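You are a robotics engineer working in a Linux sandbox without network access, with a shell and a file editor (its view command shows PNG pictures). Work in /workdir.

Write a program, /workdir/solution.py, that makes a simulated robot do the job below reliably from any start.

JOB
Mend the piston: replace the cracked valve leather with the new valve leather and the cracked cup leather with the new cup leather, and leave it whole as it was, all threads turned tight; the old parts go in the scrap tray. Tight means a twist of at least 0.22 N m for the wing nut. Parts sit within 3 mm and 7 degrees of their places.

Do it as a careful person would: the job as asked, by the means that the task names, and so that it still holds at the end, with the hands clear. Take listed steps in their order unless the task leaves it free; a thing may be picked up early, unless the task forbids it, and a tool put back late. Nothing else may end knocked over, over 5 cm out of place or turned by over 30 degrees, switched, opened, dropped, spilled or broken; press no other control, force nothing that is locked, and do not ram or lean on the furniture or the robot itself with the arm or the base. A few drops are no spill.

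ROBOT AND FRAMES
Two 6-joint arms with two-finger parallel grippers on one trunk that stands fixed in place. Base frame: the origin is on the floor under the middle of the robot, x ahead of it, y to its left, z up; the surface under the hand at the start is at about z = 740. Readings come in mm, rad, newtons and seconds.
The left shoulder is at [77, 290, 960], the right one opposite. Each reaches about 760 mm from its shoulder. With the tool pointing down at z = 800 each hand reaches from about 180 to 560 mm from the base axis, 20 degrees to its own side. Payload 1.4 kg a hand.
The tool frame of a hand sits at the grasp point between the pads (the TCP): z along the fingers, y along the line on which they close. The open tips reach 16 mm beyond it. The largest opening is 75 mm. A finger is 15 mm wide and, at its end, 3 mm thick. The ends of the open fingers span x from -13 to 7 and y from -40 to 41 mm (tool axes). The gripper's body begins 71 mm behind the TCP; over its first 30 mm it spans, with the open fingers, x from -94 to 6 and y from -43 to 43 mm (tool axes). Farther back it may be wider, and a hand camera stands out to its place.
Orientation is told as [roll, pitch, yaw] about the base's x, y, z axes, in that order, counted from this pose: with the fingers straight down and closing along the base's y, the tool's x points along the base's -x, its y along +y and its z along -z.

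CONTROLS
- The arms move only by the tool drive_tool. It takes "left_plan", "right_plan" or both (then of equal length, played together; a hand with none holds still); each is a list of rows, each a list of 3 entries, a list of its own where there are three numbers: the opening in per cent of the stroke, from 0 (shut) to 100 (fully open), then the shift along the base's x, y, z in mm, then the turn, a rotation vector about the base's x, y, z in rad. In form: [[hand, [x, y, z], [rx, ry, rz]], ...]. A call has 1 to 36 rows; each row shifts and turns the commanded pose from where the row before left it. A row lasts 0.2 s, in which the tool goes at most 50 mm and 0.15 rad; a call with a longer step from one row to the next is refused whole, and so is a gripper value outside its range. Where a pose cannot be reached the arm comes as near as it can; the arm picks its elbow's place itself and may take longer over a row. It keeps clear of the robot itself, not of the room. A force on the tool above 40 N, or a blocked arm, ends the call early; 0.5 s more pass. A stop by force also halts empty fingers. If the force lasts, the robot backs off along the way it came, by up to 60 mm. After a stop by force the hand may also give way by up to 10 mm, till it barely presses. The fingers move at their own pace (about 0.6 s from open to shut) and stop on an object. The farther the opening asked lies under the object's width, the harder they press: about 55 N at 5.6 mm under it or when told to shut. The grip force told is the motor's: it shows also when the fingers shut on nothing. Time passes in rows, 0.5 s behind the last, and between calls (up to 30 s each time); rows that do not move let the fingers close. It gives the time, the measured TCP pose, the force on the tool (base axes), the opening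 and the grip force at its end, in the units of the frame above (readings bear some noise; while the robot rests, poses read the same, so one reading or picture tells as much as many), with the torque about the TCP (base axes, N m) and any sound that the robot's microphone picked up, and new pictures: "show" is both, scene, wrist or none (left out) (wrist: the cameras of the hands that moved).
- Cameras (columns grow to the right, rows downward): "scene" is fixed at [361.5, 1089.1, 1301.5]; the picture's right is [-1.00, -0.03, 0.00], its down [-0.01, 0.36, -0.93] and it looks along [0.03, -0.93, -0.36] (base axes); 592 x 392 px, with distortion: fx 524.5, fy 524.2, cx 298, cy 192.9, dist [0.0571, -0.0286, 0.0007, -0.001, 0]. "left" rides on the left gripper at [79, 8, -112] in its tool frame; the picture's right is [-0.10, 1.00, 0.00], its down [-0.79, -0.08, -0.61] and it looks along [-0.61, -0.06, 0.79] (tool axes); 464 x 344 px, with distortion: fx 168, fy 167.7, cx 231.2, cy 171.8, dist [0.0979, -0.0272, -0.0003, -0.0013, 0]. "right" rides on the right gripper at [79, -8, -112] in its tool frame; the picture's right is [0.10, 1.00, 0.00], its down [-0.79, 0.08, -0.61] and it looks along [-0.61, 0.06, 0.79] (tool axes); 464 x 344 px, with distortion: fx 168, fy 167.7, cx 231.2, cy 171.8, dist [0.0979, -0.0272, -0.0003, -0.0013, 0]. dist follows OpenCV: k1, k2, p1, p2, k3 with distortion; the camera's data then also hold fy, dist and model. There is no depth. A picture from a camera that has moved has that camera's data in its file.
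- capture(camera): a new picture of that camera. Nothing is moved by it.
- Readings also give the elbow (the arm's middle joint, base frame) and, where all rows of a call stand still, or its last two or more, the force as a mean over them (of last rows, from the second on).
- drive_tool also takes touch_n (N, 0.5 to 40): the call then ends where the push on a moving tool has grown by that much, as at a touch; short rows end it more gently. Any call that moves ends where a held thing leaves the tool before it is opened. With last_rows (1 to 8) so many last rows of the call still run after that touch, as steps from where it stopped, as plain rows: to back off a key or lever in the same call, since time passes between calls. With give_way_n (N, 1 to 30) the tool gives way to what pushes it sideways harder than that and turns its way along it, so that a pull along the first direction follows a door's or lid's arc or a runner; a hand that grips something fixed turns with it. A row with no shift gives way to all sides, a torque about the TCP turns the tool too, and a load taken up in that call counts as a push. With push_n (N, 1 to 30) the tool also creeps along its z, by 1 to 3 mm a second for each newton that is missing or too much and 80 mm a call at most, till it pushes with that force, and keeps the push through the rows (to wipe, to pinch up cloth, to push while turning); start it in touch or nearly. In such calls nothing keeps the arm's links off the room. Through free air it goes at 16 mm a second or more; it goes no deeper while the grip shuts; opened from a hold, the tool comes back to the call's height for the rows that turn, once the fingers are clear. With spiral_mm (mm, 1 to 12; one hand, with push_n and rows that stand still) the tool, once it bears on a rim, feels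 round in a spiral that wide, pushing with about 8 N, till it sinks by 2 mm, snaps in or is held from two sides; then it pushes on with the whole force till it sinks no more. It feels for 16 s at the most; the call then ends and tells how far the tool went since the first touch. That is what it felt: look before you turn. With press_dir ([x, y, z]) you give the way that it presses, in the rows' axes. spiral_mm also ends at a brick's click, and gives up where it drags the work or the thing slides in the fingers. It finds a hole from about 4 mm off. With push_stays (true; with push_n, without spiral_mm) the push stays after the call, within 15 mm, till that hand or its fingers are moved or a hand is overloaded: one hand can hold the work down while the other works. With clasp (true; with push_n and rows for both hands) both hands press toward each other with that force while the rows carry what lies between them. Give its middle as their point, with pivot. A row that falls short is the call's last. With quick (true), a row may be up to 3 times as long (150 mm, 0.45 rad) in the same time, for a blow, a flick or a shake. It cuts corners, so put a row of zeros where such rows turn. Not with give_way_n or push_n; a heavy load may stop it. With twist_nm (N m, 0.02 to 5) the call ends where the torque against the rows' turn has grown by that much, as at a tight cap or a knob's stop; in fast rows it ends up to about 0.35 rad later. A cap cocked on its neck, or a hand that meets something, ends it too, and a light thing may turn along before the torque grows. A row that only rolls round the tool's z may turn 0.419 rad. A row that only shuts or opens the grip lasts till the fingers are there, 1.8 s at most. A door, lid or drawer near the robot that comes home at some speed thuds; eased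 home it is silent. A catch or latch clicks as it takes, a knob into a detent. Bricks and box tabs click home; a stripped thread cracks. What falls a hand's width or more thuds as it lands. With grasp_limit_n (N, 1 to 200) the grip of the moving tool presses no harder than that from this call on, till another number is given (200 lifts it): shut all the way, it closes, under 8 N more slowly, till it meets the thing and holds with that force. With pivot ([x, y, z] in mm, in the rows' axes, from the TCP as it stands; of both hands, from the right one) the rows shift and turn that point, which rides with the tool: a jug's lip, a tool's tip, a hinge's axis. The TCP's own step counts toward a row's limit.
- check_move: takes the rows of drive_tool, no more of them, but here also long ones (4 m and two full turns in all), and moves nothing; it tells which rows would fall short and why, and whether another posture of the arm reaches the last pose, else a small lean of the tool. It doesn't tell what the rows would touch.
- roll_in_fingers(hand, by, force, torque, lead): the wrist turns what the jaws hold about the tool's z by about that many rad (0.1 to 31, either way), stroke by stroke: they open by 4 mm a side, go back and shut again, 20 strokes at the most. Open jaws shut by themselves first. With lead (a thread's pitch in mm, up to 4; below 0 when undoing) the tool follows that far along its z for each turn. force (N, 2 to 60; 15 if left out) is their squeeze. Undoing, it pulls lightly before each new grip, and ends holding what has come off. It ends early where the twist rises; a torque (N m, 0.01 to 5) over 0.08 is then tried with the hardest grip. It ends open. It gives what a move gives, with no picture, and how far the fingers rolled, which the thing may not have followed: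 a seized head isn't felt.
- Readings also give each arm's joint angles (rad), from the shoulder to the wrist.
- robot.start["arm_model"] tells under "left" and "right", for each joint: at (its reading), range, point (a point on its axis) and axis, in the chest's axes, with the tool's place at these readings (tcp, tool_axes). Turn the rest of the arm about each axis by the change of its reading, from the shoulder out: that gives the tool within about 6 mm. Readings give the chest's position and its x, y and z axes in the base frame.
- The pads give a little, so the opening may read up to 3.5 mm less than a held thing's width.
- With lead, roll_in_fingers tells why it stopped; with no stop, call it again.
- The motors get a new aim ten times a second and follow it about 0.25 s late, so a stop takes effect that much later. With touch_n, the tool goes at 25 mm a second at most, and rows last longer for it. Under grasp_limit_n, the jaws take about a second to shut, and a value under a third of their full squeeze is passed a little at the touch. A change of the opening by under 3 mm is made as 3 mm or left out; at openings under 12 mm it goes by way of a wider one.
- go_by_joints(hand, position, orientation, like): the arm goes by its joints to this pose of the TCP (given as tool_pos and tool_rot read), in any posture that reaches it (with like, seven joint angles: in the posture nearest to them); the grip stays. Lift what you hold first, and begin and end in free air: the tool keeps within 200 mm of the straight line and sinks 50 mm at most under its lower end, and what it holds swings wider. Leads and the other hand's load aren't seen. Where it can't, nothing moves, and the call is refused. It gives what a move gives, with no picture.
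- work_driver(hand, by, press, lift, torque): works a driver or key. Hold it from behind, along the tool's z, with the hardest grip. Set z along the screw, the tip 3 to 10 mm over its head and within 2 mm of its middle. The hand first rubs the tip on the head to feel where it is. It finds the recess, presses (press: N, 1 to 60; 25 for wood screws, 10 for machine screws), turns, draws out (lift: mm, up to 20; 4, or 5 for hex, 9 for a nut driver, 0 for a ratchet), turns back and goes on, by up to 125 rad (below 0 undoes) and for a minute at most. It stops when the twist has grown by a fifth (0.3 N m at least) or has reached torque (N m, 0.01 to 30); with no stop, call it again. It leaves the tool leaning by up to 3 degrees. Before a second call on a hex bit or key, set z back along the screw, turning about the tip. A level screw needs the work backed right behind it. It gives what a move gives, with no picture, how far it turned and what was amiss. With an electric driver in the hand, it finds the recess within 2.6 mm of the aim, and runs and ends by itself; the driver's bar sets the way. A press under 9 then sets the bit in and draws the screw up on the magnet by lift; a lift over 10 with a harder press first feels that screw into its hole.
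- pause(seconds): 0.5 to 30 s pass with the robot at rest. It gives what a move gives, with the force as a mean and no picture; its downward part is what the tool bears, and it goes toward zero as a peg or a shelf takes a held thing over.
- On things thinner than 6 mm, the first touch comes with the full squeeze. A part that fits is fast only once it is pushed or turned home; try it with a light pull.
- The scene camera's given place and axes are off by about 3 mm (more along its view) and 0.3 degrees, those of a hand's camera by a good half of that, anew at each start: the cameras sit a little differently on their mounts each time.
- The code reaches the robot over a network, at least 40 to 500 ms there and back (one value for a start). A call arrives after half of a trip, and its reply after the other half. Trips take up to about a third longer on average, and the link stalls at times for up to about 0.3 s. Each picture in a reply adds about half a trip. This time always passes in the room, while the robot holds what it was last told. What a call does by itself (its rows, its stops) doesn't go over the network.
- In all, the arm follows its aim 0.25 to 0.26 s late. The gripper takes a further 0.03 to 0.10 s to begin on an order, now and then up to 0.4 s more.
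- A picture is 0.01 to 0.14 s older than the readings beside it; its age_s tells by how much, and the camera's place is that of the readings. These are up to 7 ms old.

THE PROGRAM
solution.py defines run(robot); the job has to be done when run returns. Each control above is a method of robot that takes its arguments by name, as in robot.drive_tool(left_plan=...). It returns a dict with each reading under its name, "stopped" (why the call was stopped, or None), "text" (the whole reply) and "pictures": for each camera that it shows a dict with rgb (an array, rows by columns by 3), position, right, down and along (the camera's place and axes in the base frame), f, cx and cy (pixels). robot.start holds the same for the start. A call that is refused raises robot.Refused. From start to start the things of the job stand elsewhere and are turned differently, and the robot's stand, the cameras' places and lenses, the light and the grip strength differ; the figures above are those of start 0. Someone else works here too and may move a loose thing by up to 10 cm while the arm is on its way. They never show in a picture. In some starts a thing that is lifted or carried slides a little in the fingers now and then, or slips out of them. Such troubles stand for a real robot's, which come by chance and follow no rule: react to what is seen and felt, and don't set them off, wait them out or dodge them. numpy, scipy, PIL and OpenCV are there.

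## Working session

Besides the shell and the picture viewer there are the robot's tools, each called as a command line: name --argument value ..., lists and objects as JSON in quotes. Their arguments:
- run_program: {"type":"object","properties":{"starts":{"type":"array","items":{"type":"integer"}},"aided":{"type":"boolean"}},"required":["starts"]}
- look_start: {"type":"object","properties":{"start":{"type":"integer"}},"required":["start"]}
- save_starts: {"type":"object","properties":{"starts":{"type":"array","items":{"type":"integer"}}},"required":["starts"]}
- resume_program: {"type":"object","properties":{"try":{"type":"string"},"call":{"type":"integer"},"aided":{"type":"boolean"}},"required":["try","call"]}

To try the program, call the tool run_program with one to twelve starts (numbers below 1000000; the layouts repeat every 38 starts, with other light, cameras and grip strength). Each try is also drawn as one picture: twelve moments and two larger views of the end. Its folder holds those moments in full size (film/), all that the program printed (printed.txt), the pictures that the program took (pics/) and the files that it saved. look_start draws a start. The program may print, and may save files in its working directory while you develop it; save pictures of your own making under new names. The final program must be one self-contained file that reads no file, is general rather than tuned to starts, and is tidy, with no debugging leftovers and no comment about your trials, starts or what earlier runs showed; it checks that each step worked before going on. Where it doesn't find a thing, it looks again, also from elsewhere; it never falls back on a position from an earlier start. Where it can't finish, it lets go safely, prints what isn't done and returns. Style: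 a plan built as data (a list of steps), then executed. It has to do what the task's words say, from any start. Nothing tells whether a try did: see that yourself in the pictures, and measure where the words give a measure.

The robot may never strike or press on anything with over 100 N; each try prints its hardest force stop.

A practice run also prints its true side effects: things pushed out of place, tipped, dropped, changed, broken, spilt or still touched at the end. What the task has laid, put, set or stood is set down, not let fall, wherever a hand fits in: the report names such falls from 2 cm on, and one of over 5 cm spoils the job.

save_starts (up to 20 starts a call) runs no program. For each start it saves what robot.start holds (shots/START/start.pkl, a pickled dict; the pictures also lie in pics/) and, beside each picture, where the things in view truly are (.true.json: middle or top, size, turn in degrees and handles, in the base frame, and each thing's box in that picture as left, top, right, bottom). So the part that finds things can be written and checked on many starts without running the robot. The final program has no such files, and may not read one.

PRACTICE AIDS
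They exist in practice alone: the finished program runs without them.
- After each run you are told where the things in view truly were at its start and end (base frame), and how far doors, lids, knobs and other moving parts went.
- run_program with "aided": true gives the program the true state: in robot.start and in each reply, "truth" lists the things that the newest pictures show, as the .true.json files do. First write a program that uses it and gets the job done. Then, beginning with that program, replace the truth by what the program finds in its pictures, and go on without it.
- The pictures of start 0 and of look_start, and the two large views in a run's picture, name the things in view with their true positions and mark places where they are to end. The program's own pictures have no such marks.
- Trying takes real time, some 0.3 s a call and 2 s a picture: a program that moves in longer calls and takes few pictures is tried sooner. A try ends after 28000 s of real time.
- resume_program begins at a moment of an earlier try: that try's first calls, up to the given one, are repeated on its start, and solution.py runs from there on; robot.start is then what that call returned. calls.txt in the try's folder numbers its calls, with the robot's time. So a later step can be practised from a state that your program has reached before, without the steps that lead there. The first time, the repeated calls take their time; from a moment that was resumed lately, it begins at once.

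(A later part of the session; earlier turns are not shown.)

```bash
cd /workdir && cat src/a_*.py src/b_*.py
```

```text
"""Mends the pump piston: takes it apart, scraps the cracked leathers and builds it up with the new ones.

The arms' readings are millimetres and degrees off, so the hand cameras locate the hands: outlines of known
things are fitted to the edges in each picture, and a Kalman filter learns each arm's error from these fits.
Lengths are in mm, angles in rad, forces in N.
"""
from dataclasses import dataclass
from functools import cache

import cv2
import numpy as np
from scipy.spatial.transform import Rotation


class Trouble(Exception):
    """A step cannot be finished."""


# ---------------------------------------------------------------- geometry

UP = np.array([0., 0., 1.])
FINGERS_DOWN = np.diag([-1., 1., -1.])
YAWS = np.arange(24) * np.pi / 12
norm = np.linalg.norm


def unit(v):
    return v / (norm(v, axis=-1, keepdims=True) + 1e-12)


def turn(vector):
    return Rotation.from_rotvec(vector).as_matrix()


def turn_vector(matrix):
    return Rotation.from_matrix(matrix).as_rotvec()


def wrap(angle, period=2 * np.pi):
    return (angle + period / 2) % period - period / 2


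def grip_axes(yaw, pitch):
    """Tool axes with the fingers closing level and pointing down, their tips swung by pitch towards yaw."""
    return turn(yaw * UP) @ turn([0, -pitch, 0]) @ FINGERS_DOWN


class Pose:
    """A place p and axes R. pose @ other chains poses, pose(points) moves points, pose + v shifts it."""

    def __init__(self, p, R=None):
        self.p = np.array(p, float)
        self.R = np.eye(3) if R is None else R

    def __call__(self, points):
        return np.asarray(points, float) @ self.R.T + self.p

    def __matmul__(self, other):
        return Pose(self(other.p), self.R @ other.R)

    def __add__(self, shift):
        return Pose(self.p + shift, self.R)

    def inverse(self):
        return Pose(-self.p @ self.R, self.R.T)

    def nudged(self, twist):
        return Pose(self.p + twist[:3], turn(twist[3:]) @ self.R)

    def twist_to(self, other):
        return np.r_[other.p - self.p, turn_vector(other.R @ self.R.T)]

    def swung(self, pivot, vector):
        """This pose turned by a rotation vector about a point."""
        rotation = turn(vector)
        return Pose(pivot + rotation @ (self.p - pivot), rotation @ self.R)

    @property
    def yaw(self):
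        return np.arctan2(-self.R[0, 1], self.R[1, 1])

    @property
    def tilt(self):
        return np.arccos(np.clip(self.R[2, 2], -1, 1))


class Kinematics:
    """Forward and inverse kinematics of one arm, from robot.start["arm_model"]."""
    JOINTS = [0, 1, 3, 4, 5, 6]

    def __init__(self, model, chest):
        self.at = np.array(model["at"])[self.JOINTS]
        self.low, self.high = np.array(model["range"])[self.JOINTS].T
        self.points = np.array(model["point"])[self.JOINTS] + chest
        self.axes = unit(np.array(model["axis"])[self.JOINTS])
        self.skews = np.array([np.cross(np.eye(3), axis) for axis in self.axes])
        self.tool = Pose(np.array(model["tcp"]) + chest, turn(turn_vector(np.array(model["tool_axes"]).T)))
        wrist = self.points[5] + self.axes[5] * ((self.points[4] - self.points[5]) @ self.axes[5])
        self.wrist = self.tool.inverse()(wrist)
        self.lengths = norm(np.diff([*self.points[1:4], wrist], axis=0), axis=1)
        self.rest = self.posture(self.tool)[0]
        self.senses = np.sign(self.posture(self.forward(self.at + .01)[0])[0] - self.rest)

    def forward(self, angles):
        """The tool's pose and Jacobian."""
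        link, axes, points = Pose([0, 0, 0]), [], []
        for angle, point, axis, skew in zip(angles - self.at, self.points, self.axes, self.skews):
            axes.append(link.R @ axis)
            points.append(link(point))
            rotation = np.eye(3) + np.sin(angle) * skew + (1 - np.cos(angle)) * skew @ skew
            link = link @ Pose(point - rotation @ point, rotation)
        tool = link @ self.tool
        return tool, np.c_[np.cross(axes, tool.p - np.array(points)), axes].T

    def posture(self, pose):
        """Joint angles, but for their zeros and senses, and by how much the arm could stretch farther."""
        wrist = pose(self.wrist)
        bearing = self.bearing(wrist)
        nod, lean, roll = Rotation.from_matrix(turn(-bearing * UP) @ pose.R @ FINGERS_DOWN).as_euler("YXZ")
        upper, fore, hand = self.lengths
        out = norm((wrist - self.points[0])[:2]) - norm((self.points[1] - self.points[0])[:2]) + hand * np.sin(nod)
        up = wrist[2] - self.points[1, 2] + hand * np.cos(nod)
        elbow = np.arccos(np.clip((out ** 2 + up ** 2 - upper ** 2 - fore ** 2) / (2 * upper * fore), -1, 1))
        shoulder = np.arctan2(out, up) - np.arctan2(fore * np.sin(elbow), upper + fore * np.cos(elbow))
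        angles = np.array([bearing, shoulder, elbow, nod - shoulder - elbow, lean, roll])
        return angles, upper + fore - np.hypot(out, up)

    def inverse(self, pose):
        """The joint angles for a pose, and roughly how many mm are left to the limits of reach."""
        angles, stretch = self.posture(pose)
        angles = self.at + self.senses * wrap(angles - self.rest)
        return angles, min(stretch, 200 * np.minimum(angles - self.low, self.high - angles).min())

    def nearest(self, pose):
        """Joint angles well inside their ranges that come near to a pose."""
        angles = self.inverse(pose)[0]
        angles[2] = max(angles[2], self.at[2] - self.rest[2] + .25)
        return np.clip(angles, self.low + .03, self.high - .03)

    def bearing(self, point):
        """The direction in which the arm reaches out to a point."""
        x, y = point[:2] - self.points[0, :2]
        return np.arctan2(y, x)


# ---------------------------------------------------------------- edges in pictures

# How a thing differs from what lies beside it: weights on log brightness, log red/green and log green/blue.
GREEN, RED, RUDDY = (-.15, -1., -.2), (0., .6, -.4), (-.3, 1.5, 0.)
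STEEL, PALE, BRASS = (.5, .3, 0.), (.3, -1.5, .5), (0., .3, .5)
TAN, GREY, DARK = (.15, -.4, .9), (-.1, -.3, -.6), (-.5, 0., -.3)
SHADED, ANY = (-.5, 0., 0.), (0., 0., 0.)
# The share of an outline that lies on edges where a known thing is still there, and where a thing is newly found.
SEEN, SURE = .3, .45


class Edges:
    """Samples of an outline: point, tangent, outward direction and contrast; a view adds where they show."""

    def __init__(self, **columns):
        self.__dict__.update(columns)

    @classmethod
    def along(cls, points, tangents, outward, contrast):
        columns = np.broadcast_arrays(*(np.asarray(c, float) for c in (points, tangents, outward, contrast)))
        return cls(**dict(zip(("point", "tangent", "outward", "contrast"), columns)))

    @classmethod
    def join(cls, pieces):
        return cls(**{name: np.concatenate([vars(piece)[name] for piece in pieces]) for name in vars(pieces[0])})

    def __getitem__(self, which):
        return Edges(**{name: column[which] for name, column in vars(self).items()})

    def __len__(self):
        return len(self.point)


def ring(radius, z, contrast, count=32, centre=(0, 0)):
    angles = np.arange(count) * 2 * np.pi / count
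    outward = np.c_[np.cos(angles), np.sin(angles), np.zeros(count)]
    return Edges.along(np.r_[centre, z] + radius * outward, np.cross(UP, outward), outward, contrast)


def frame(half_x, half_y, z, contrast, corner=4, count=20):
    sides = []
    for outward in np.array([(1, 0, 0), (0, 1, 0), (-1, 0, 0), (0, -1, 0)]):
        tangent = np.cross(UP, outward)
        distance, half = (half_x, half_y) if outward[0] else (half_y, half_x)
        points = z * UP + distance * outward + np.linspace(corner - half, half - corner, count)[:, None] * tangent
        sides.append(Edges.along(points, tangent, outward, contrast))
    return Edges.join(sides)


def facing(edges, eye):
    return ((eye - edges.point) * edges.outward).sum(1) > 0


def silhouette(foot, top, eye):
    """The outline of an upright solid: the foot of the walls that face the eye, the top of the others."""
    return Edges.join([foot[facing(foot, eye)], top[~facing(top, eye)]])


def turned(*profile):
    """The corners of a solid of revolution, given by (radius, z) pairs."""
    return np.concatenate([ring(radius, z, ANY, 36).point for radius, z in profile])


def hull_outline(solids, eye, contrast):
    """The outline of joined convex solids, each given by its corners."""
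    sight = unit(solids[0].mean(0) - eye)
    screen = np.linalg.svd(sight[None])[2][1:].T
    pieces = []
    for corners in solids:
        rays = corners - eye
        hull = cv2.convexHull(np.float32(rays @ screen / (rays @ sight)[:, None]), returnPoints=False)[:, 0]
        loop = corners[np.r_[hull, hull[0]]]
        steps = np.diff(loop, axis=0)
        lengths = np.r_[0, np.cumsum(norm(steps @ screen, axis=1))]
        stations = np.arange(1.5, lengths[-1], 3.)
        points = np.stack([np.interp(stations, lengths, column) for column in loop.T], -1)
        tangents = unit(steps[np.searchsorted(lengths, stations) - 1])
        outward = unit(np.cross(tangents, points - eye))
        outward *= np.sign(outward[0] @ (points[0] - corners.mean(0)))
        pieces.append(Edges.along(points, tangents, outward, contrast))
    edges = Edges.join(pieces)
    return edges[np.all([((edges.point - eye) @ piece.outward.T).max(1) > -.1 for piece in pieces], 0)]


def behind_drums(points, eye, drums):
    """Which points are hidden from the eye by upright cylinders (x, y, radius, foot, top)."""
    x, y, radius, foot, top = np.reshape(drums, (-1, 5)).T[..., None]
    rays = eye - points
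    first, last = np.sort(np.clip((np.array([foot, top]) - points[:, 2]) / (rays[:, 2] + 1e-9), 0, 1), 0)
    offset, heading = points[:, 0] - x + 1j * (points[:, 1] - y), rays[:, 0] + 1j * rays[:, 1] + 1e-9
    nearest = np.clip(-(offset / heading).real, first, last)
    return ((abs(offset + nearest * heading) < radius) & (last > 0)).any(0)


def tones(rgb):
    red, green, blue = np.moveaxis(np.log(rgb + 8), -1, 0)
    return np.stack([(red + green) / 2, red - green, green - blue], -1)


def finger_outline(opening):
    """The fingers' edges as the hand camera sees them, in the tool frame."""
    back_z, front_z = np.arange(14., -40, -4), np.arange(10., -33, -6)
    thickness = np.interp(-back_z, [-14, -10, 14, 18, 38], [1.8, 2.6, 5.5, 6.55, 13.3])
    pad = np.interp(-front_z, [-10, 2, 32], [-.45, -.7, .15])
    pieces = []
    for side in (-1, 1):
        back = np.c_[7 + .065 * (16 - back_z), side * (opening / 2 + thickness), back_z]
        front = np.c_[-3 - .75 * (16 - front_z), side * (opening / 2 + pad), front_z]
        pieces += [Edges.along(back, unit(np.gradient(back, axis=0)), (0, side, 0), DARK),
                   Edges.along(front, unit(np.gradient(front, axis=0)), (0, -side, 0), DARK),
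                   Edges.along([(5.7, side * (opening / 2 + 1.3), 16)] * 3, (0, 1, 0), (1, 0, 0), DARK)]
    return Edges.join(pieces)


class View:
    """A hand camera's picture. eye is the camera's pose, as well as it is known."""
    FINGER_HULL = np.array([(7, 0, 16), (7, 2, 16), (-3, 0, 16), (12, 20, -48), (12, 28, -64), (-60, 0, -60)])

    def __init__(self, picture, mount, opening):
        self.rgb = np.asarray(picture["rgb"], np.float32)
        self.focal = np.array([picture["f"], picture.get("fy", picture["f"])])
        self.centre = np.array([picture["cx"], picture["cy"]])
        self.distortion = picture.get("dist", np.zeros(5))
        self.eye = mount
        self.agreements = {}
        hand = np.zeros(self.rgb.shape[:2], np.uint8)
        solids = [(self.FINGER_HULL + (0, opening / 2, 0)) * (1, side, 1) for side in (-1, 1)]
        solids.append([(12, y, z) for y in (-66, 66) for z in (-60, -120)])
        for solid in solids:
            cv2.fillConvexPoly(hand, cv2.convexHull(self.project(solid).round().astype(np.int32)), 1)
        hand[[0, -1]] = hand[:, [0, -1]] = 1
        self.room = cv2.distanceTransform(1 - hand, cv2.DIST_L2, 3)

    def project(self, points):
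        x, y, depth = np.moveaxis((np.asarray(points) - self.eye.p) @ self.eye.R, -1, 0)
        x, y = x / np.maximum(depth, 1e-3), y / np.maximum(depth, 1e-3)
        k1, k2, p1, p2, k3 = self.distortion
        r2 = np.minimum(x * x + y * y, 3.5)
        gain = 1 + r2 * (k1 + r2 * (k2 + r2 * k3)) + np.clip(2 * (p1 * y + p2 * x), -.1, .1)
        return np.stack([x * gain + p2 * r2, y * gain + p1 * r2], -1) * self.focal + self.centre

    @staticmethod
    def sample(image, pixels):
        pixels = np.clip(pixels, -9, 9999).astype(np.float32)
        return cv2.remap(image, pixels[..., 0], pixels[..., 1], cv2.INTER_LINEAR, borderMode=cv2.BORDER_REPLICATE)

    def place(self, edges, pose, margin=3.):
        """The samples of a thing at this pose that lie in the picture, clear of the hand, with pixels and normals."""
        edges = edges[:]
        edges.pixel = self.project(pose(edges.point))
        tangent = unit(self.project(pose(edges.point + .1 * edges.tangent)) - edges.pixel)
        outward = self.project(pose(edges.point + .1 * edges.outward)) - edges.pixel
        edges.normal = tangent[:, ::-1] * (-1, 1)
        edges.normal[(edges.normal * outward).sum(1) < 0] *= -1
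        return edges[self.sample(self.room, edges.pixel[None])[0] >= margin] if len(edges) else edges

    def scan(self, edges, reach):
        """Along each sample's normal in half pixels: offsets, strength of an edge of its kind there, colours."""
        offsets = np.arange(-reach - 3, reach + 3.1, .5)
        line = edges.pixel[:, None] + offsets[:, None] * edges.normal[:, None]
        aside = (edges.normal[:, ::-1] * (-1, 1))[:, None]
        colours = sum(self.sample(self.rgb, line + k * aside) for k in (-1, 0, 1)) / 3
        tone = tones(colours)
        steps = tone[:, 3:-9] - tone[:, 9:-3]
        strength = np.where(edges.contrast.any(1)[:, None], (steps * edges.contrast[:, None]).sum(-1),
                            norm(steps * (.6, 1.5, 1.), axis=-1))
        against_green = steps[..., 1] * np.clip(-6 * tone[:, 9:-3, 1] - .3, 0, 1)
        return offsets[6:-6], np.maximum(strength, .7 * against_green), colours

    def match(self, edges, reach):
        """Notes for each placed sample the edge found within reach, and how clear it is (0 to 1)."""
        offsets, strength, colours = self.scan(edges, reach)
        rows = np.arange(len(edges))
        best = (strength * np.exp(-.5 * (offsets / reach) ** 2)).argmax(1)
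        near = colours[rows[:, None], best[:, None] + np.arange(13)]
        level = (near * (near[:, 1:4].mean(1) - near[:, 9:12].mean(1))[:, None]).sum(-1)
        slope = level[:, :-3] - level[:, 3:]
        peak = slope[:, 1:-1].argmax(1) + 1
        before, at, after = (slope[rows, peak + k] for k in (-1, 0, 1))
        fine = peak - 4.5 + np.clip(.5 * (before - after) / (before - 2 * at + after - 1e-6), -1, 1)
        edges.found = edges.pixel + (offsets[best] + fine / 2)[:, None] * edges.normal
        edges.clarity = np.clip((strength[rows, best] - .03) / .12, 0, 1)
        return edges

    def misfit(self, edges, pose):
        """The matched samples' distances from their edges in pixels, and how a twist of the thing changes them."""
        points = pose(edges.point)
        probes = points + .01 * np.r_[np.zeros((1, 3)), np.eye(3)][:, None]
        distance = ((self.project(probes) - edges.found) * edges.normal).sum(-1)
        slope = (distance[1:] - distance[0]).T / .01
        return distance[0], np.c_[slope, np.cross(points - pose.p, slope)]

    def agreement(self, edges, pose):
        """The share of the matched samples that lie on a clear edge."""
        return float(np.mean(edges.clarity * np.exp(-.5 * (self.misfit(edges, pose)[0] / .8) ** 2)))

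    def best_swing(self, edges, span):
        """The turn of the camera, of up to span pixels, that lays the placed samples on edges best."""
        offsets, strength, _ = self.scan(edges, 2 * span)
        x, y = ((edges.pixel - self.centre) / self.focal).T
        flow = np.array([[x * y, 1 + y * y], [-1 - x * x, -x * y], [y, -x]])
        steps = np.linspace(-span, span, 2 * int(min(span, 14)) + 1)
        swings = np.stack(np.meshgrid(steps, steps, np.linspace(-span, span, 9)), -1).reshape(-1, 3)
        index = (swings @ (flow * edges.normal.T).sum(1) - offsets[0]) * 2
        index = np.clip(index.round().astype(int), 0, len(offsets) - 1)
        score = np.clip(strength, 0, .25)[np.arange(len(edges)), index].mean(1)
        return self.eye.R @ swings[(score - .004 * norm(swings, axis=1) / span).argmax()] / self.focal[0]

    def candidates(self, outline, yaws, blur, count):
        """Poses on the table at which a flat outline lies on edges of its kind, the likeliest first."""
        cell = max(blur / 2, 1.5)
        xs, ys = np.arange(*WORK_AREA[0], cell), np.arange(*WORK_AREA[1], cell)
        grid = np.stack(np.broadcast_arrays(xs[:, None], ys, TABLE + outline.point[0, 2]), -1)
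        pixels = self.project(grid)
        tone = (tones(self.sample(self.rgb, pixels)) @ outline.contrast[0]).astype(np.float32)
        seen = self.sample(self.room, pixels) > 3
        slopes = [cv2.GaussianBlur(slope * seen, (0, 0), blur / cell) for slope in np.gradient(tone)]
        scale = np.hypot(*slopes) + .05 * cell / blur
        half = int(norm(outline.point[:, :2], axis=1).max() / cell) + 1
        scores = []
        for yaw in yaws:
            cells = (outline.point @ turn(yaw * UP).T / cell).round().astype(int) + half
            kernel = np.zeros((2 * half + 1, 2 * half + 1, 3), np.float32)
            np.add.at(kernel, (cells[:, 0], cells[:, 1]), -outline.outward @ turn(yaw * UP).T)
            scores.append(sum(cv2.filter2D(slopes[k] / scale, -1, kernel[..., k], borderType=cv2.BORDER_CONSTANT)
                              for k in (0, 1)))
        score, which = np.max(scores, 0), np.argmax(scores, 0)
        poses = []
        for _ in range(count):
            i, j = np.unravel_index(score.argmax(), score.shape)
            poses.append(Pose([xs[i], ys[j], TABLE], turn(yaws[which[i, j]] * UP)))
            cv2.circle(score, (int(j), int(i)), int(15 / cell), -1e9, -1)
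        return poses


@dataclass
class Fit:
    """A fitted pose, and for each picture that shows it the agreement and the number of samples."""
    pose: Pose
    shown: dict

    @property
    def count(self):
        return sum(count for _, count in self.shown.values())

    @property
    def agreement(self):
        return sum(agreement * count for agreement, count in self.shown.values()) / max(self.count, 40)

    @property
    def evidence(self):
        """How many more samples lie on edges than would by chance."""
        return (self.agreement - SEEN) * max(self.count, 40)


def fit_outline(views, outline, guess, leeway, reaches=(6, 4, 2.5, 2), margin=3.):
    """Finds the pose near the guess at which outline(pose, eye) fits the pictures best.

    leeway tells how far the guess may be off: three shifts and three turns.
    """
    pose, stiffness = guess, np.diag(1. / np.square(leeway))
    for reach in reaches:
        seen = {view: view.place(outline(pose, view.eye.p), pose, margin) for view in views}
        seen = {view: view.match(edges, reach) for view, edges in seen.items() if len(edges) >= 10}
        if not seen:
            break
        clarity = np.concatenate([edges.clarity for edges in seen.values()])
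        for tolerance in (.5, .25):
            distance, jacobian = map(np.concatenate, zip(*(view.misfit(edges, pose) for view, edges in seen.items())))
            weighted = jacobian.T * 4 * clarity / (1 + (distance / (tolerance * reach)) ** 2)
            pose = pose.nudged(-np.linalg.solve(weighted @ jacobian + stiffness,
                                                weighted @ distance + stiffness @ guess.twist_to(pose)))
    return Fit(pose, {view: (view.agreement(edges, pose), len(edges)) for view, edges in seen.items()})


def best(fits, count=None):
    """The fit with the most evidence, or a list of so many."""
    ranked = sorted(fits, key=lambda fit: -fit.evidence)
    return ranked[:count] if count else next(iter(ranked), Fit(None, {}))
```

```bash
cd /workdir && cat src/c_*.py src/d_*.py
```

```text
# ---------------------------------------------------------------- the things of the job

TABLE = 740.
WORK_AREA = (170., 760.), (-480., 520.)
ROD_TOP, THREAD_PITCH = 74., 1.5
PEGS = [(x, y) for x in (-42, 42) for y in (-85, 0, 85)]


class Thing:
    """Something on the table. Its pose is that of the middle of its underside; sure tells whether it holds.

    Its bulk is made of DRUMS (x, y, radius, foot, top) and SLABS (x, y, half length, half width, top).
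    """
    DRUMS = SLABS = ()
    pose = None
    sure = False

    def cylinders(self):
        """Its round pieces in the base frame: (x, y, radius, foot, top)."""
        return [(*self.pose([x, y, 0])[:2], radius, TABLE + foot, TABLE + top) for x, y, radius, foot, top in self.DRUMS]

    def blocks(self):
        """Its bulk seen from above, in the base frame: (x, y, top, yaw, half length, half width, radius)."""
        return ([(x, y, top, 0, 0, 0, radius) for x, y, radius, _, top in self.cylinders()]
                + [(*self.pose([x, y, top]), self.pose.yaw, *halves, 0) for x, y, *halves, top in self.SLABS])


class Stand(Thing):
    name, plan_view, blur = "piston's stand", frame(36, 50, 4, GREEN), 7.
    FOOT, TOP = frame(35.8, 49.8, .6, GREEN), frame(35.8, 49.8, 4, GREEN)
    DRUMS, SLABS = [(0, 0, 23, 0, 24), (0, 0, 15, 24, 29), (0, 0, 5, 30, ROD_TOP)], [(0, 0, 36, 50, 5)]
    SCREWS = [ring(4.3, 5.6, STEEL, 10, (x, y)) for x in (-26, 26) for y in (-40, 40)]

    def outline(self, eye):
        edges = Edges.join([silhouette(self.FOOT, self.TOP, eye)] + self.SCREWS)
        return edges[~behind_drums(edges.point, eye, [(0, 0, 22, 8, 30), (0, 0, 30, 36, 60)])]


class Tray(Thing):
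    name, plan_view, blur = "scrap tray", frame(66, 88, 14, RED, 14), 9.
    FOOT, TOP = frame(58.8, 84.2, 3, RED, 14), frame(58.8, 84.2, 28, RED, 14)
    FLOOR = 4.
    SLABS = [(0, 0, 60, 85, FLOOR), (56.5, 0, 3.5, 85, 28), (-56.5, 0, 3.5, 85, 28),
             (0, 81.5, 60, 3.5, 28), (0, -81.5, 60, 3.5, 28)]

    def outline(self, eye):
        return silhouette(self.FOOT, self.TOP, eye)

    def holds(self, part):
        return bool(np.all(abs(self.pose.inverse()(part.middle)) < (45, 70, 26)))


class Board(Thing):
    name, plan_view, blur = "peg board", frame(84, 126, 6, RUDDY), 5.
    FOOT, TOP = frame(82, 125, 1, RUDDY, count=28), frame(82, 125, 10, RUDDY, count=28)
    DRUMS, SLABS = [(x, y, *size) for x, y in PEGS for size in ((13, 10, 30), (4, 31, 38))], [(0, 0, 82, 125, 10)]
    PEG_ENDS = [Edges.join([ring(13, z, PALE, 14, peg) for peg in PEGS]) for z in (10, 30)]

    def outline(self, eye):
        edges = silhouette(self.FOOT, self.TOP, eye)
        edges = edges[~behind_drums(edges.point, eye, np.add(self.DRUMS, (0, 0, 3, 0, 0)))]
        pegs = silhouette(*self.PEG_ENDS, eye)
        return Edges.join([edges, pegs[unit(eye - pegs.point)[:, 2] > .45]])


def attitudes(tilts, yaws):
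    return [turn(yaw * UP) @ turn([tilt, 0, 0]) for tilt in tilts for yaw in yaws]


@dataclass
class Grip:
    """Where the fingers take a part: its width there, that place's height on it, and how far they reach below."""
    width: float
    height: float
    depth: float


class Part(Thing):
    """A round part of the piston, with layer parts under it. Its hole begins bore above its underside.

    Put on the rod, its underside comes to rest at loose_level; in its final place it is at level.
    """
    bore = home_yaw = 0.
    UPRIGHT, TUMBLED = attitudes([0], [0]), attitudes([np.pi], [0]) + attitudes((.6, np.pi / 2), YAWS[::2])
    SIDED, STABLE_TILTS = True, (0, np.pi / 2, np.pi)

    def __init__(self, name, contrast):
        self.name, self.contrast = name, contrast
        self.corners = np.concatenate(self.SOLIDS)
        self.radius, self.height = norm(self.corners[:, :2], axis=1).max(), self.corners[:, 2].max()
        self.plan_view = ring(self.radius, self.height / 2, contrast)

    @property
    def middle(self):
        return self.pose(self.height / 2 * UP)

    def resting(self, place, axes):
        """Its pose with these axes when it rests on a level surface, its middle over the place."""
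        middle = axes[:, 2] * (self.height / 2, self.height / 2, 0)
        return Pose(place - middle - (self.corners @ axes[2]).min() * UP, axes)

    def settled(self, pose, terrain):
        """The poses near this one in which it rests on a level surface by itself."""
        hinge, middle = unit(np.cross(UP, pose.R[:, 2])), pose(self.height / 2 * UP)
        floor = np.median(terrain.height(middle + ring(9, 0, ANY, 9).point, 0))
        return [self.resting(np.r_[middle[:2], floor], turn(hinge * (tilt - pose.tilt)) @ pose.R)
                for tilt in self.STABLE_TILTS if abs(tilt - pose.tilt) < .3]

    def outline(self, eye):
        marks = self.TOP_MARKS if eye[2] > self.height else self.UNDER_MARKS
        return Edges.join([hull_outline(self.SOLIDS, eye, self.contrast)] + marks)

    def cylinders(self):
        heights = self.pose(self.corners)[:, 2]
        return [(*self.middle[:2], self.radius, heights.min(), heights.max())]

    def grips(self):
        """The ways to take it as it lies: a grip and the hand's yaw."""
        lean = np.arctan2(self.pose.R[1, 2], self.pose.R[0, 2]) if np.sin(self.pose.tilt) > .3 else 0
        return [(self.GRIP, lean + yaw) for yaw in YAWS]


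class ValveLeather(Part):
    layer, level, loose_level, squeeze = 0, 30., 30., 25.
    TUMBLED, SIDED, STABLE_TILTS = attitudes([.7], YAWS[::2]), False, [0]
    SOLIDS = [turned((24, 0), (24, 4))]
    TOP_MARKS, UNDER_MARKS = [ring(5.4, 4, ANY, 10)], [ring(5.4, 0, ANY, 10)]
    GRIP = Grip(48, 2, 6)


class CupLeather(Part):
    layer, level, loose_level, squeeze, bore = 2, 41.5, 41.5, 14., 10.5
    SOLIDS = [turned((28.5, 0), (28.5, 11.5), (27.6, 13.6), (25.5, 14.5))]
    TOP_MARKS, UNDER_MARKS = [ring(5.4, 14.5, ANY, 14)], [ring(5.4, 10.5, ANY, 10), ring(24.8, 0, ANY, 16)]
    GRIP = Grip(57, 8, 5)


class Seat(Part):
    layer, level, loose_level, squeeze = 1, 34., 34., 40.
    SOLIDS = [turned((24.5, .3), (24.5, 16), (23, 18))]
    TOP_MARKS = [ring(21, 18, SHADED, 30), ring(8.5, 18, STEEL, 14), ring(5.3, 18, SHADED, 10)]
    UNDER_MARKS = [ring(5.3, 0, SHADED, 14)]
    GRIP = Grip(49, 9, 4.5)


class WingNut(Part):
    layer, level, loose_level, squeeze = 3, 56., 65., 200.
    UPRIGHT, TUMBLED = attitudes([0], YAWS[:12]), attitudes((.9, 2.29), YAWS)
    STABLE_TILTS = 0, 2.29
    WING = np.array([(x, y, z) for x, z in ((8, 3), (19.6, 6.5), (24, 15), (22, 24), (17.7, 22.6), (8, 14))
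                     for y in (-2.3, 2.3)])
    SOLIDS = [turned((21.1, 0), (21.1, 3)), turned((8.9, 3), (8.9, 12.7)), WING, WING * (-1, 1, 1)]
    TOP_MARKS, UNDER_MARKS = [ring(8.9, 12.7, ANY, 14), ring(5.5, 12.7, SHADED, 12)], [ring(5.5, 0, SHADED, 14)]
    GRIP, HUB = Grip(42, 1.5, 5), Grip(17.5, 11.5, 2.8)

    def outline(self, eye):
        wings = hull_outline(self.SOLIDS[2:], eye, ANY)
        return Edges.join([super().outline(eye), wings[(abs(wings.point[:, 0]) > 10) & (eye[2] > self.height)]])

    def grips(self):
        if self.pose.tilt > .9:
            return super().grips()
        wings = np.arctan2(self.pose.R[1, 0], self.pose.R[0, 0])
        return [(self.HUB, wings), (self.HUB, wings + np.pi)]


class Terrain:
    """The heights of things on the table."""

    def __init__(self, things):
        self.blocks = np.array([(0, 0, TABLE, 0, 0, 0, 1e4)] + [block for thing in things for block in thing.blocks()])
        self.screens = np.reshape([drum for thing in things for drum in thing.cylinders()], (-1, 5)) + (0, 0, 1.5, 0, -.5)

    def height(self, points, margin):
        """The top of the highest thing within margin of each point."""
        x, y, top, yaw, half_length, half_width, radius = self.blocks.T
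        offset = (points[..., :1] - x + 1j * (points[..., 1:2] - y)) * np.exp(-1j * yaw)
        gap = np.hypot(np.maximum(abs(offset.real) - half_length, 0), np.maximum(abs(offset.imag) - half_width, 0))
        return np.where(gap <= radius + margin, top, 0).max(-1)

    def headroom(self, points, margin):
        return (points[..., 2] - self.height(points, margin)).min()


# ---------------------------------------------------------------- where the hands and things are

class Scene:
    """The things' poses, with a Kalman filter over both arms' errors and the places of stand, tray and board.

    An arm's error is made of joint offsets, a turn and a shift of the tool, a shift of the arm's foot, and a
    passing twist (play and sag) that fades as the arm moves on.
    """
    ARM_DOUBT = np.r_[[.008] * 6, [.06] * 3, [1.5] * 3, [2., 2., 5.], [1.2] * 3, [.005] * 3]
    ARM = {"left": np.arange(21), "right": np.arange(21, 42)}
    UNKNOWN_PLACE = np.array([60., 60., .3])
    SNUG, LOOSE = [4., 4., .2, .003, .003, .15], [4., 4., 4., .2, .2, .2]
    THREADED = [.1, .1, .5, .005, .005, .15]

    def __init__(self, parts):
        self.parts = parts
        self.on_rod = {}
        self.in_hand = None
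        self.stand, self.tray, self.board = self.landmarks = Stand(), Tray(), Board()
        self.slot = {mark: 42 + 3 * k + np.arange(3) for k, mark in enumerate(self.landmarks)}
        self.state = np.zeros(51)
        self.cov = np.diag(np.r_[self.ARM_DOUBT, self.ARM_DOUBT, np.tile(self.UNKNOWN_PLACE, 3)] ** 2)

    @staticmethod
    def error_model(arm, angles):
        tool, jacobian = arm.kinematics.forward(angles)
        zero = np.zeros((3, 3))
        return np.c_[jacobian, np.r_[zero, tool.R], np.r_[tool.R, zero], np.eye(6)[:, :3], np.eye(6)]

    def error(self, arm, angles):
        """The twist from the tool's read pose to its true one."""
        return self.error_model(arm, angles) @ self.state[self.ARM[arm.side]]

    def fade(self, arm, travel):
        """Forgets the passing part of an arm's error after its joints have moved by so much."""
        passing, kept = self.ARM[arm.side][-6:], .95 * np.exp(-travel / .5)
        self.state[passing] *= kept
        self.cov[passing] *= kept
        self.cov[:, passing] *= kept
        self.cov[passing, passing] += (1 - kept ** 2) * self.ARM_DOUBT[-6:] ** 2

    def put(self, mark, pose):
        """Starts a landmark anew at a rough pose."""
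        slot = self.slot[mark]
        self.state[slot] = np.r_[pose.p[:2], pose.yaw]
        self.cov[slot] = self.cov[:, slot] = 0
        self.cov[slot, slot] = self.UNKNOWN_PLACE ** 2
        mark.pose = Pose([*pose.p[:2], TABLE], turn(pose.yaw * UP))

    def mount(self, part, level, yaw=0.):
        """Notes that a part is on the rod."""
        self.on_rod[part] = Pose(level * UP, turn(yaw * UP))
        part.pose, part.sure = self.stand.pose and self.stand.pose @ self.on_rod[part], True

    def others(self, *things):
        return [thing for thing in (*self.landmarks, *self.parts) if thing.pose and thing not in things]

    def terrain(self, without=None):
        return Terrain(self.others(without, self.in_hand))

    def outline(self, thing):
        """A function of a thing's pose and an eye's place that gives its edges, less those that others hide."""
        screens = Terrain([] if thing is self.in_hand else self.others(thing)).screens

        def visible(pose, eye):
            edges = thing.outline(pose.inverse()(eye))
            return edges[~behind_drums(pose(edges.point), eye, screens)]

        return visible

    def locate(self, arm, view):
        """Learns from the landmarks in a picture just taken; sets view.eye and notes which of them are there."""
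        own, model = self.ARM[arm.side], self.error_model(arm, arm.angles)
        marks = [mark for mark in self.landmarks if mark.pose]

        def adopt(state):
            view.eye = arm.reading.nudged(model @ state[own]) @ arm.mount
            for mark in self.landmarks:
                x, y, yaw = state[self.slot[mark]]
                mark.pose = mark.pose and Pose([x, y, TABLE], turn(yaw * UP))
            for part, place in self.on_rod.items():
                part.pose = self.stand.pose and self.stand.pose @ place
            if self.in_hand:
                self.in_hand.pose = view.eye @ arm.mount.inverse() @ arm.hold

        def placed():
            samples = {mark: view.place(self.outline(mark)(mark.pose, view.eye.p), mark.pose) for mark in marks}
            return {mark: edges for mark, edges in samples.items() if len(edges) >= 12}

        for mark in (self.tray, self.board):
            self.cov[self.slot[mark], self.slot[mark]] += np.square([.3, .3, .002])
        prior = np.linalg.inv(self.cov)
        while True:
            state, information = self.state.copy(), prior
            adopt(state)
            seen = placed()
            if not seen:
                return
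            doubt = np.sqrt(np.diag(model @ self.cov[np.ix_(own, own)] @ model.T)[3:].max())
            swing = view.best_swing(Edges.join(list(seen.values())), round(min(5 + 400 * doubt, 28)))
            view.eye = view.eye.nudged(np.r_[0, 0, 0, swing])
            for reach in (6, 4, 3, 2) if doubt > .02 else (4, 2.5, 2):
                seen = {mark: view.match(edges, reach) for mark, edges in placed().items()}
                for tolerance in (1., .4, .2):
                    adopt(state)
                    tool = (view.eye @ arm.mount.inverse()).p
                    information, pull = prior.copy(), prior @ (state - self.state)
                    for mark, edges in seen.items():
                        distance, slope = view.misfit(edges, mark.pose)
                        jacobian = np.zeros((len(edges), len(state)))
                        jacobian[:, self.slot[mark]] = slope[:, [0, 1, 5]]
                        slope[:, 3:] += np.cross(mark.pose.p - tool, slope[:, :3])
                        jacobian[:, own] = -slope @ model
                        stray = ((edges.pixel - edges.found) * edges.normal).sum(1) if tolerance == 1 else distance
                        weights = (4 if mark is self.stand else 1) / (1 + (stray / (tolerance * reach)) ** 2)
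                        weighted = jacobian.T * weights * edges.clarity
                        information += weighted @ jacobian
                        pull += weighted @ distance
                    state = state - np.linalg.solve(information, pull)
                adopt(state)
            agreements = {mark: view.agreement(edges, mark.pose) for mark, edges in seen.items()}
            view.agreements.update(agreements)
            worst = min(seen, key=agreements.get, default=None)
            if worst is None or agreements[worst] >= SEEN:
                self.state, self.cov = state, np.linalg.inv(information)
                for mark, edges in seen.items():
                    mark.sure |= agreements[mark] > SURE and len(edges) > 35
                return
            marks.remove(worst)
            worst.sure &= len(seen[worst]) < 50

    def discover(self, mark, view):
        """Searches the whole picture for a landmark; tells whether it was found."""
        fit = best(fit_outline([view], self.outline(mark), guess, [20, 20, 20, .06, .06, .2], (9, 6, 4, 3, 2))
                   for yaws in np.radians(np.arange(-87, 90, 6)).reshape(5, -1)
                   for guess in view.candidates(mark.plan_view, yaws, mark.blur, 2))
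        if fit.agreement > SURE:
            self.put(mark, fit.pose)
        return fit.agreement > SURE

    def review(self, view):
        """Checks the loose parts that the picture should show, and notes the exact places of the near ones."""
        for part in self.parts:
            if part.sure and part not in (*self.on_rod, self.in_hand) and unit(view.eye.p - part.pose.p)[2] > .25:
                fit = fit_outline([view], self.outline(part), part.pose, self.SNUG)
                if fit.count >= 40 and norm(view.eye.p - part.pose.p) < 230:
                    view.agreements[part] = fit.agreement
                    part.sure = fit.agreement > SEEN
                    part.pose = fit.pose if part.sure else part.pose

    def fit_on_rod(self, part, views, level, attitudes):
        return best(fit_outline(views, self.outline(part), self.stand.pose @ Pose(level * UP, axes), self.THREADED)
                    for axes in attitudes)

    def shows_on_rod(self, part, views, least=0.):
        """Notes and tells whether a part sits on the rod as its next layer."""
        if self.stand.pose and len(self.on_rod) == part.layer:
            fit = self.fit_on_rod(part, views, part.loose_level, part.UPRIGHT)
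            seen = self.stand.pose.inverse() @ fit.pose
            if fit.agreement > max(least, SEEN + .05) and abs(seen.p[2] - part.loose_level) < 2.2:
                self.mount(part, seen.p[2], seen.yaw)
        return part in self.on_rod

    def settled_fit(self, part, views, pose, reaches):
        """The best fit of a part that rests level near this pose."""
        return best(fit_outline(views, self.outline(part), resting, self.SNUG, reaches)
                    for resting in part.settled(pose, self.terrain(part)))

    def verify(self, part, view):
        """Checks that a part rests where it was let go."""
        if norm((part.middle - self.stand.pose.p)[:2]) < 10:
            self.shows_on_rod(part, [view])
            return
        fit = self.settled_fit(part, [view], part.pose, (6, 4, 2.5, 2))
        if fit.agreement > SURE + .1:
            part.pose, part.sure = fit.pose, True

    def seek(self, part, views):
        """Searches pictures taken from several sides for a part, lying in any way or sitting on the rod."""
        outline, terrain = self.outline(part), self.terrain(part)
        taken = [other.middle for other in self.others(part, *self.landmarks) if other.sure]

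        def guesses(view, middle, attitudes):
            ray = middle - view.eye.p
            for axes in attitudes:
                rise = part.resting(np.zeros(3), axes)(part.height / 2 * UP)
                for floor in TABLE + np.array([0., 4., 10., 30.]):
                    place = middle + ray * (floor + rise[2] - middle[2]) / ray[2] - rise
                    leaning = 12 * (.1 < abs(axes[2, 2]) < .99)
                    if terrain.height(place, 0) - 2 - leaning < floor < terrain.height(place, 6) + 2:
                        yield fit_outline([view], outline, part.resting(place, axes), self.SNUG, (6, 3))

        def settled(fit):
            loose = fit_outline(views, outline, fit.pose, self.LOOSE, (7, 5, 3, 2))
            level = self.settled_fit(part, views, loose.pose, (3, 2))
            return level if level.pose and level.agreement > loose.agreement - .07 else loose

        def winner(fits):
            return best(fit for fit in fits if all(norm(fit.pose(part.height / 2 * UP) - at) > 26 for at in taken))

        sightings = [(view, pose.p + part.height / 2 * UP) for view in views
                     for pose in view.candidates(part.plan_view, [0.], 5., 4)]
        fits = [settled(fit) for sighting in sightings for fit in best(guesses(*sighting, part.UPRIGHT), 2)]
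        if winner(fits).agreement < .6 or winner(fits).pose.tilt > .1:
            fits += [settled(fit) for sighting in sightings for fit in best(guesses(*sighting, part.TUMBLED), 3)]
        fit = winner(fits)
        if fit.pose and part.SIDED:
            fit = best([fit, settled(Fit(fit.pose @ Pose(part.height * UP, turn([np.pi, 0, 0])), {}))])
        witnesses = [view for view, (agreement, count) in fit.shown.items() if agreement > SEEN and count >= 30]
        if not self.shows_on_rod(part, views, fit.agreement - .2) and fit.agreement > SURE and witnesses:
            part.pose = fit.pose
            part.sure = (len(witnesses) > 1 and min(norm(view.eye.p - fit.pose.p) for view in witnesses) < 280
                         and fit.evidence > (18 if fit.pose.tilt < .1 else 35))
        return fit
```

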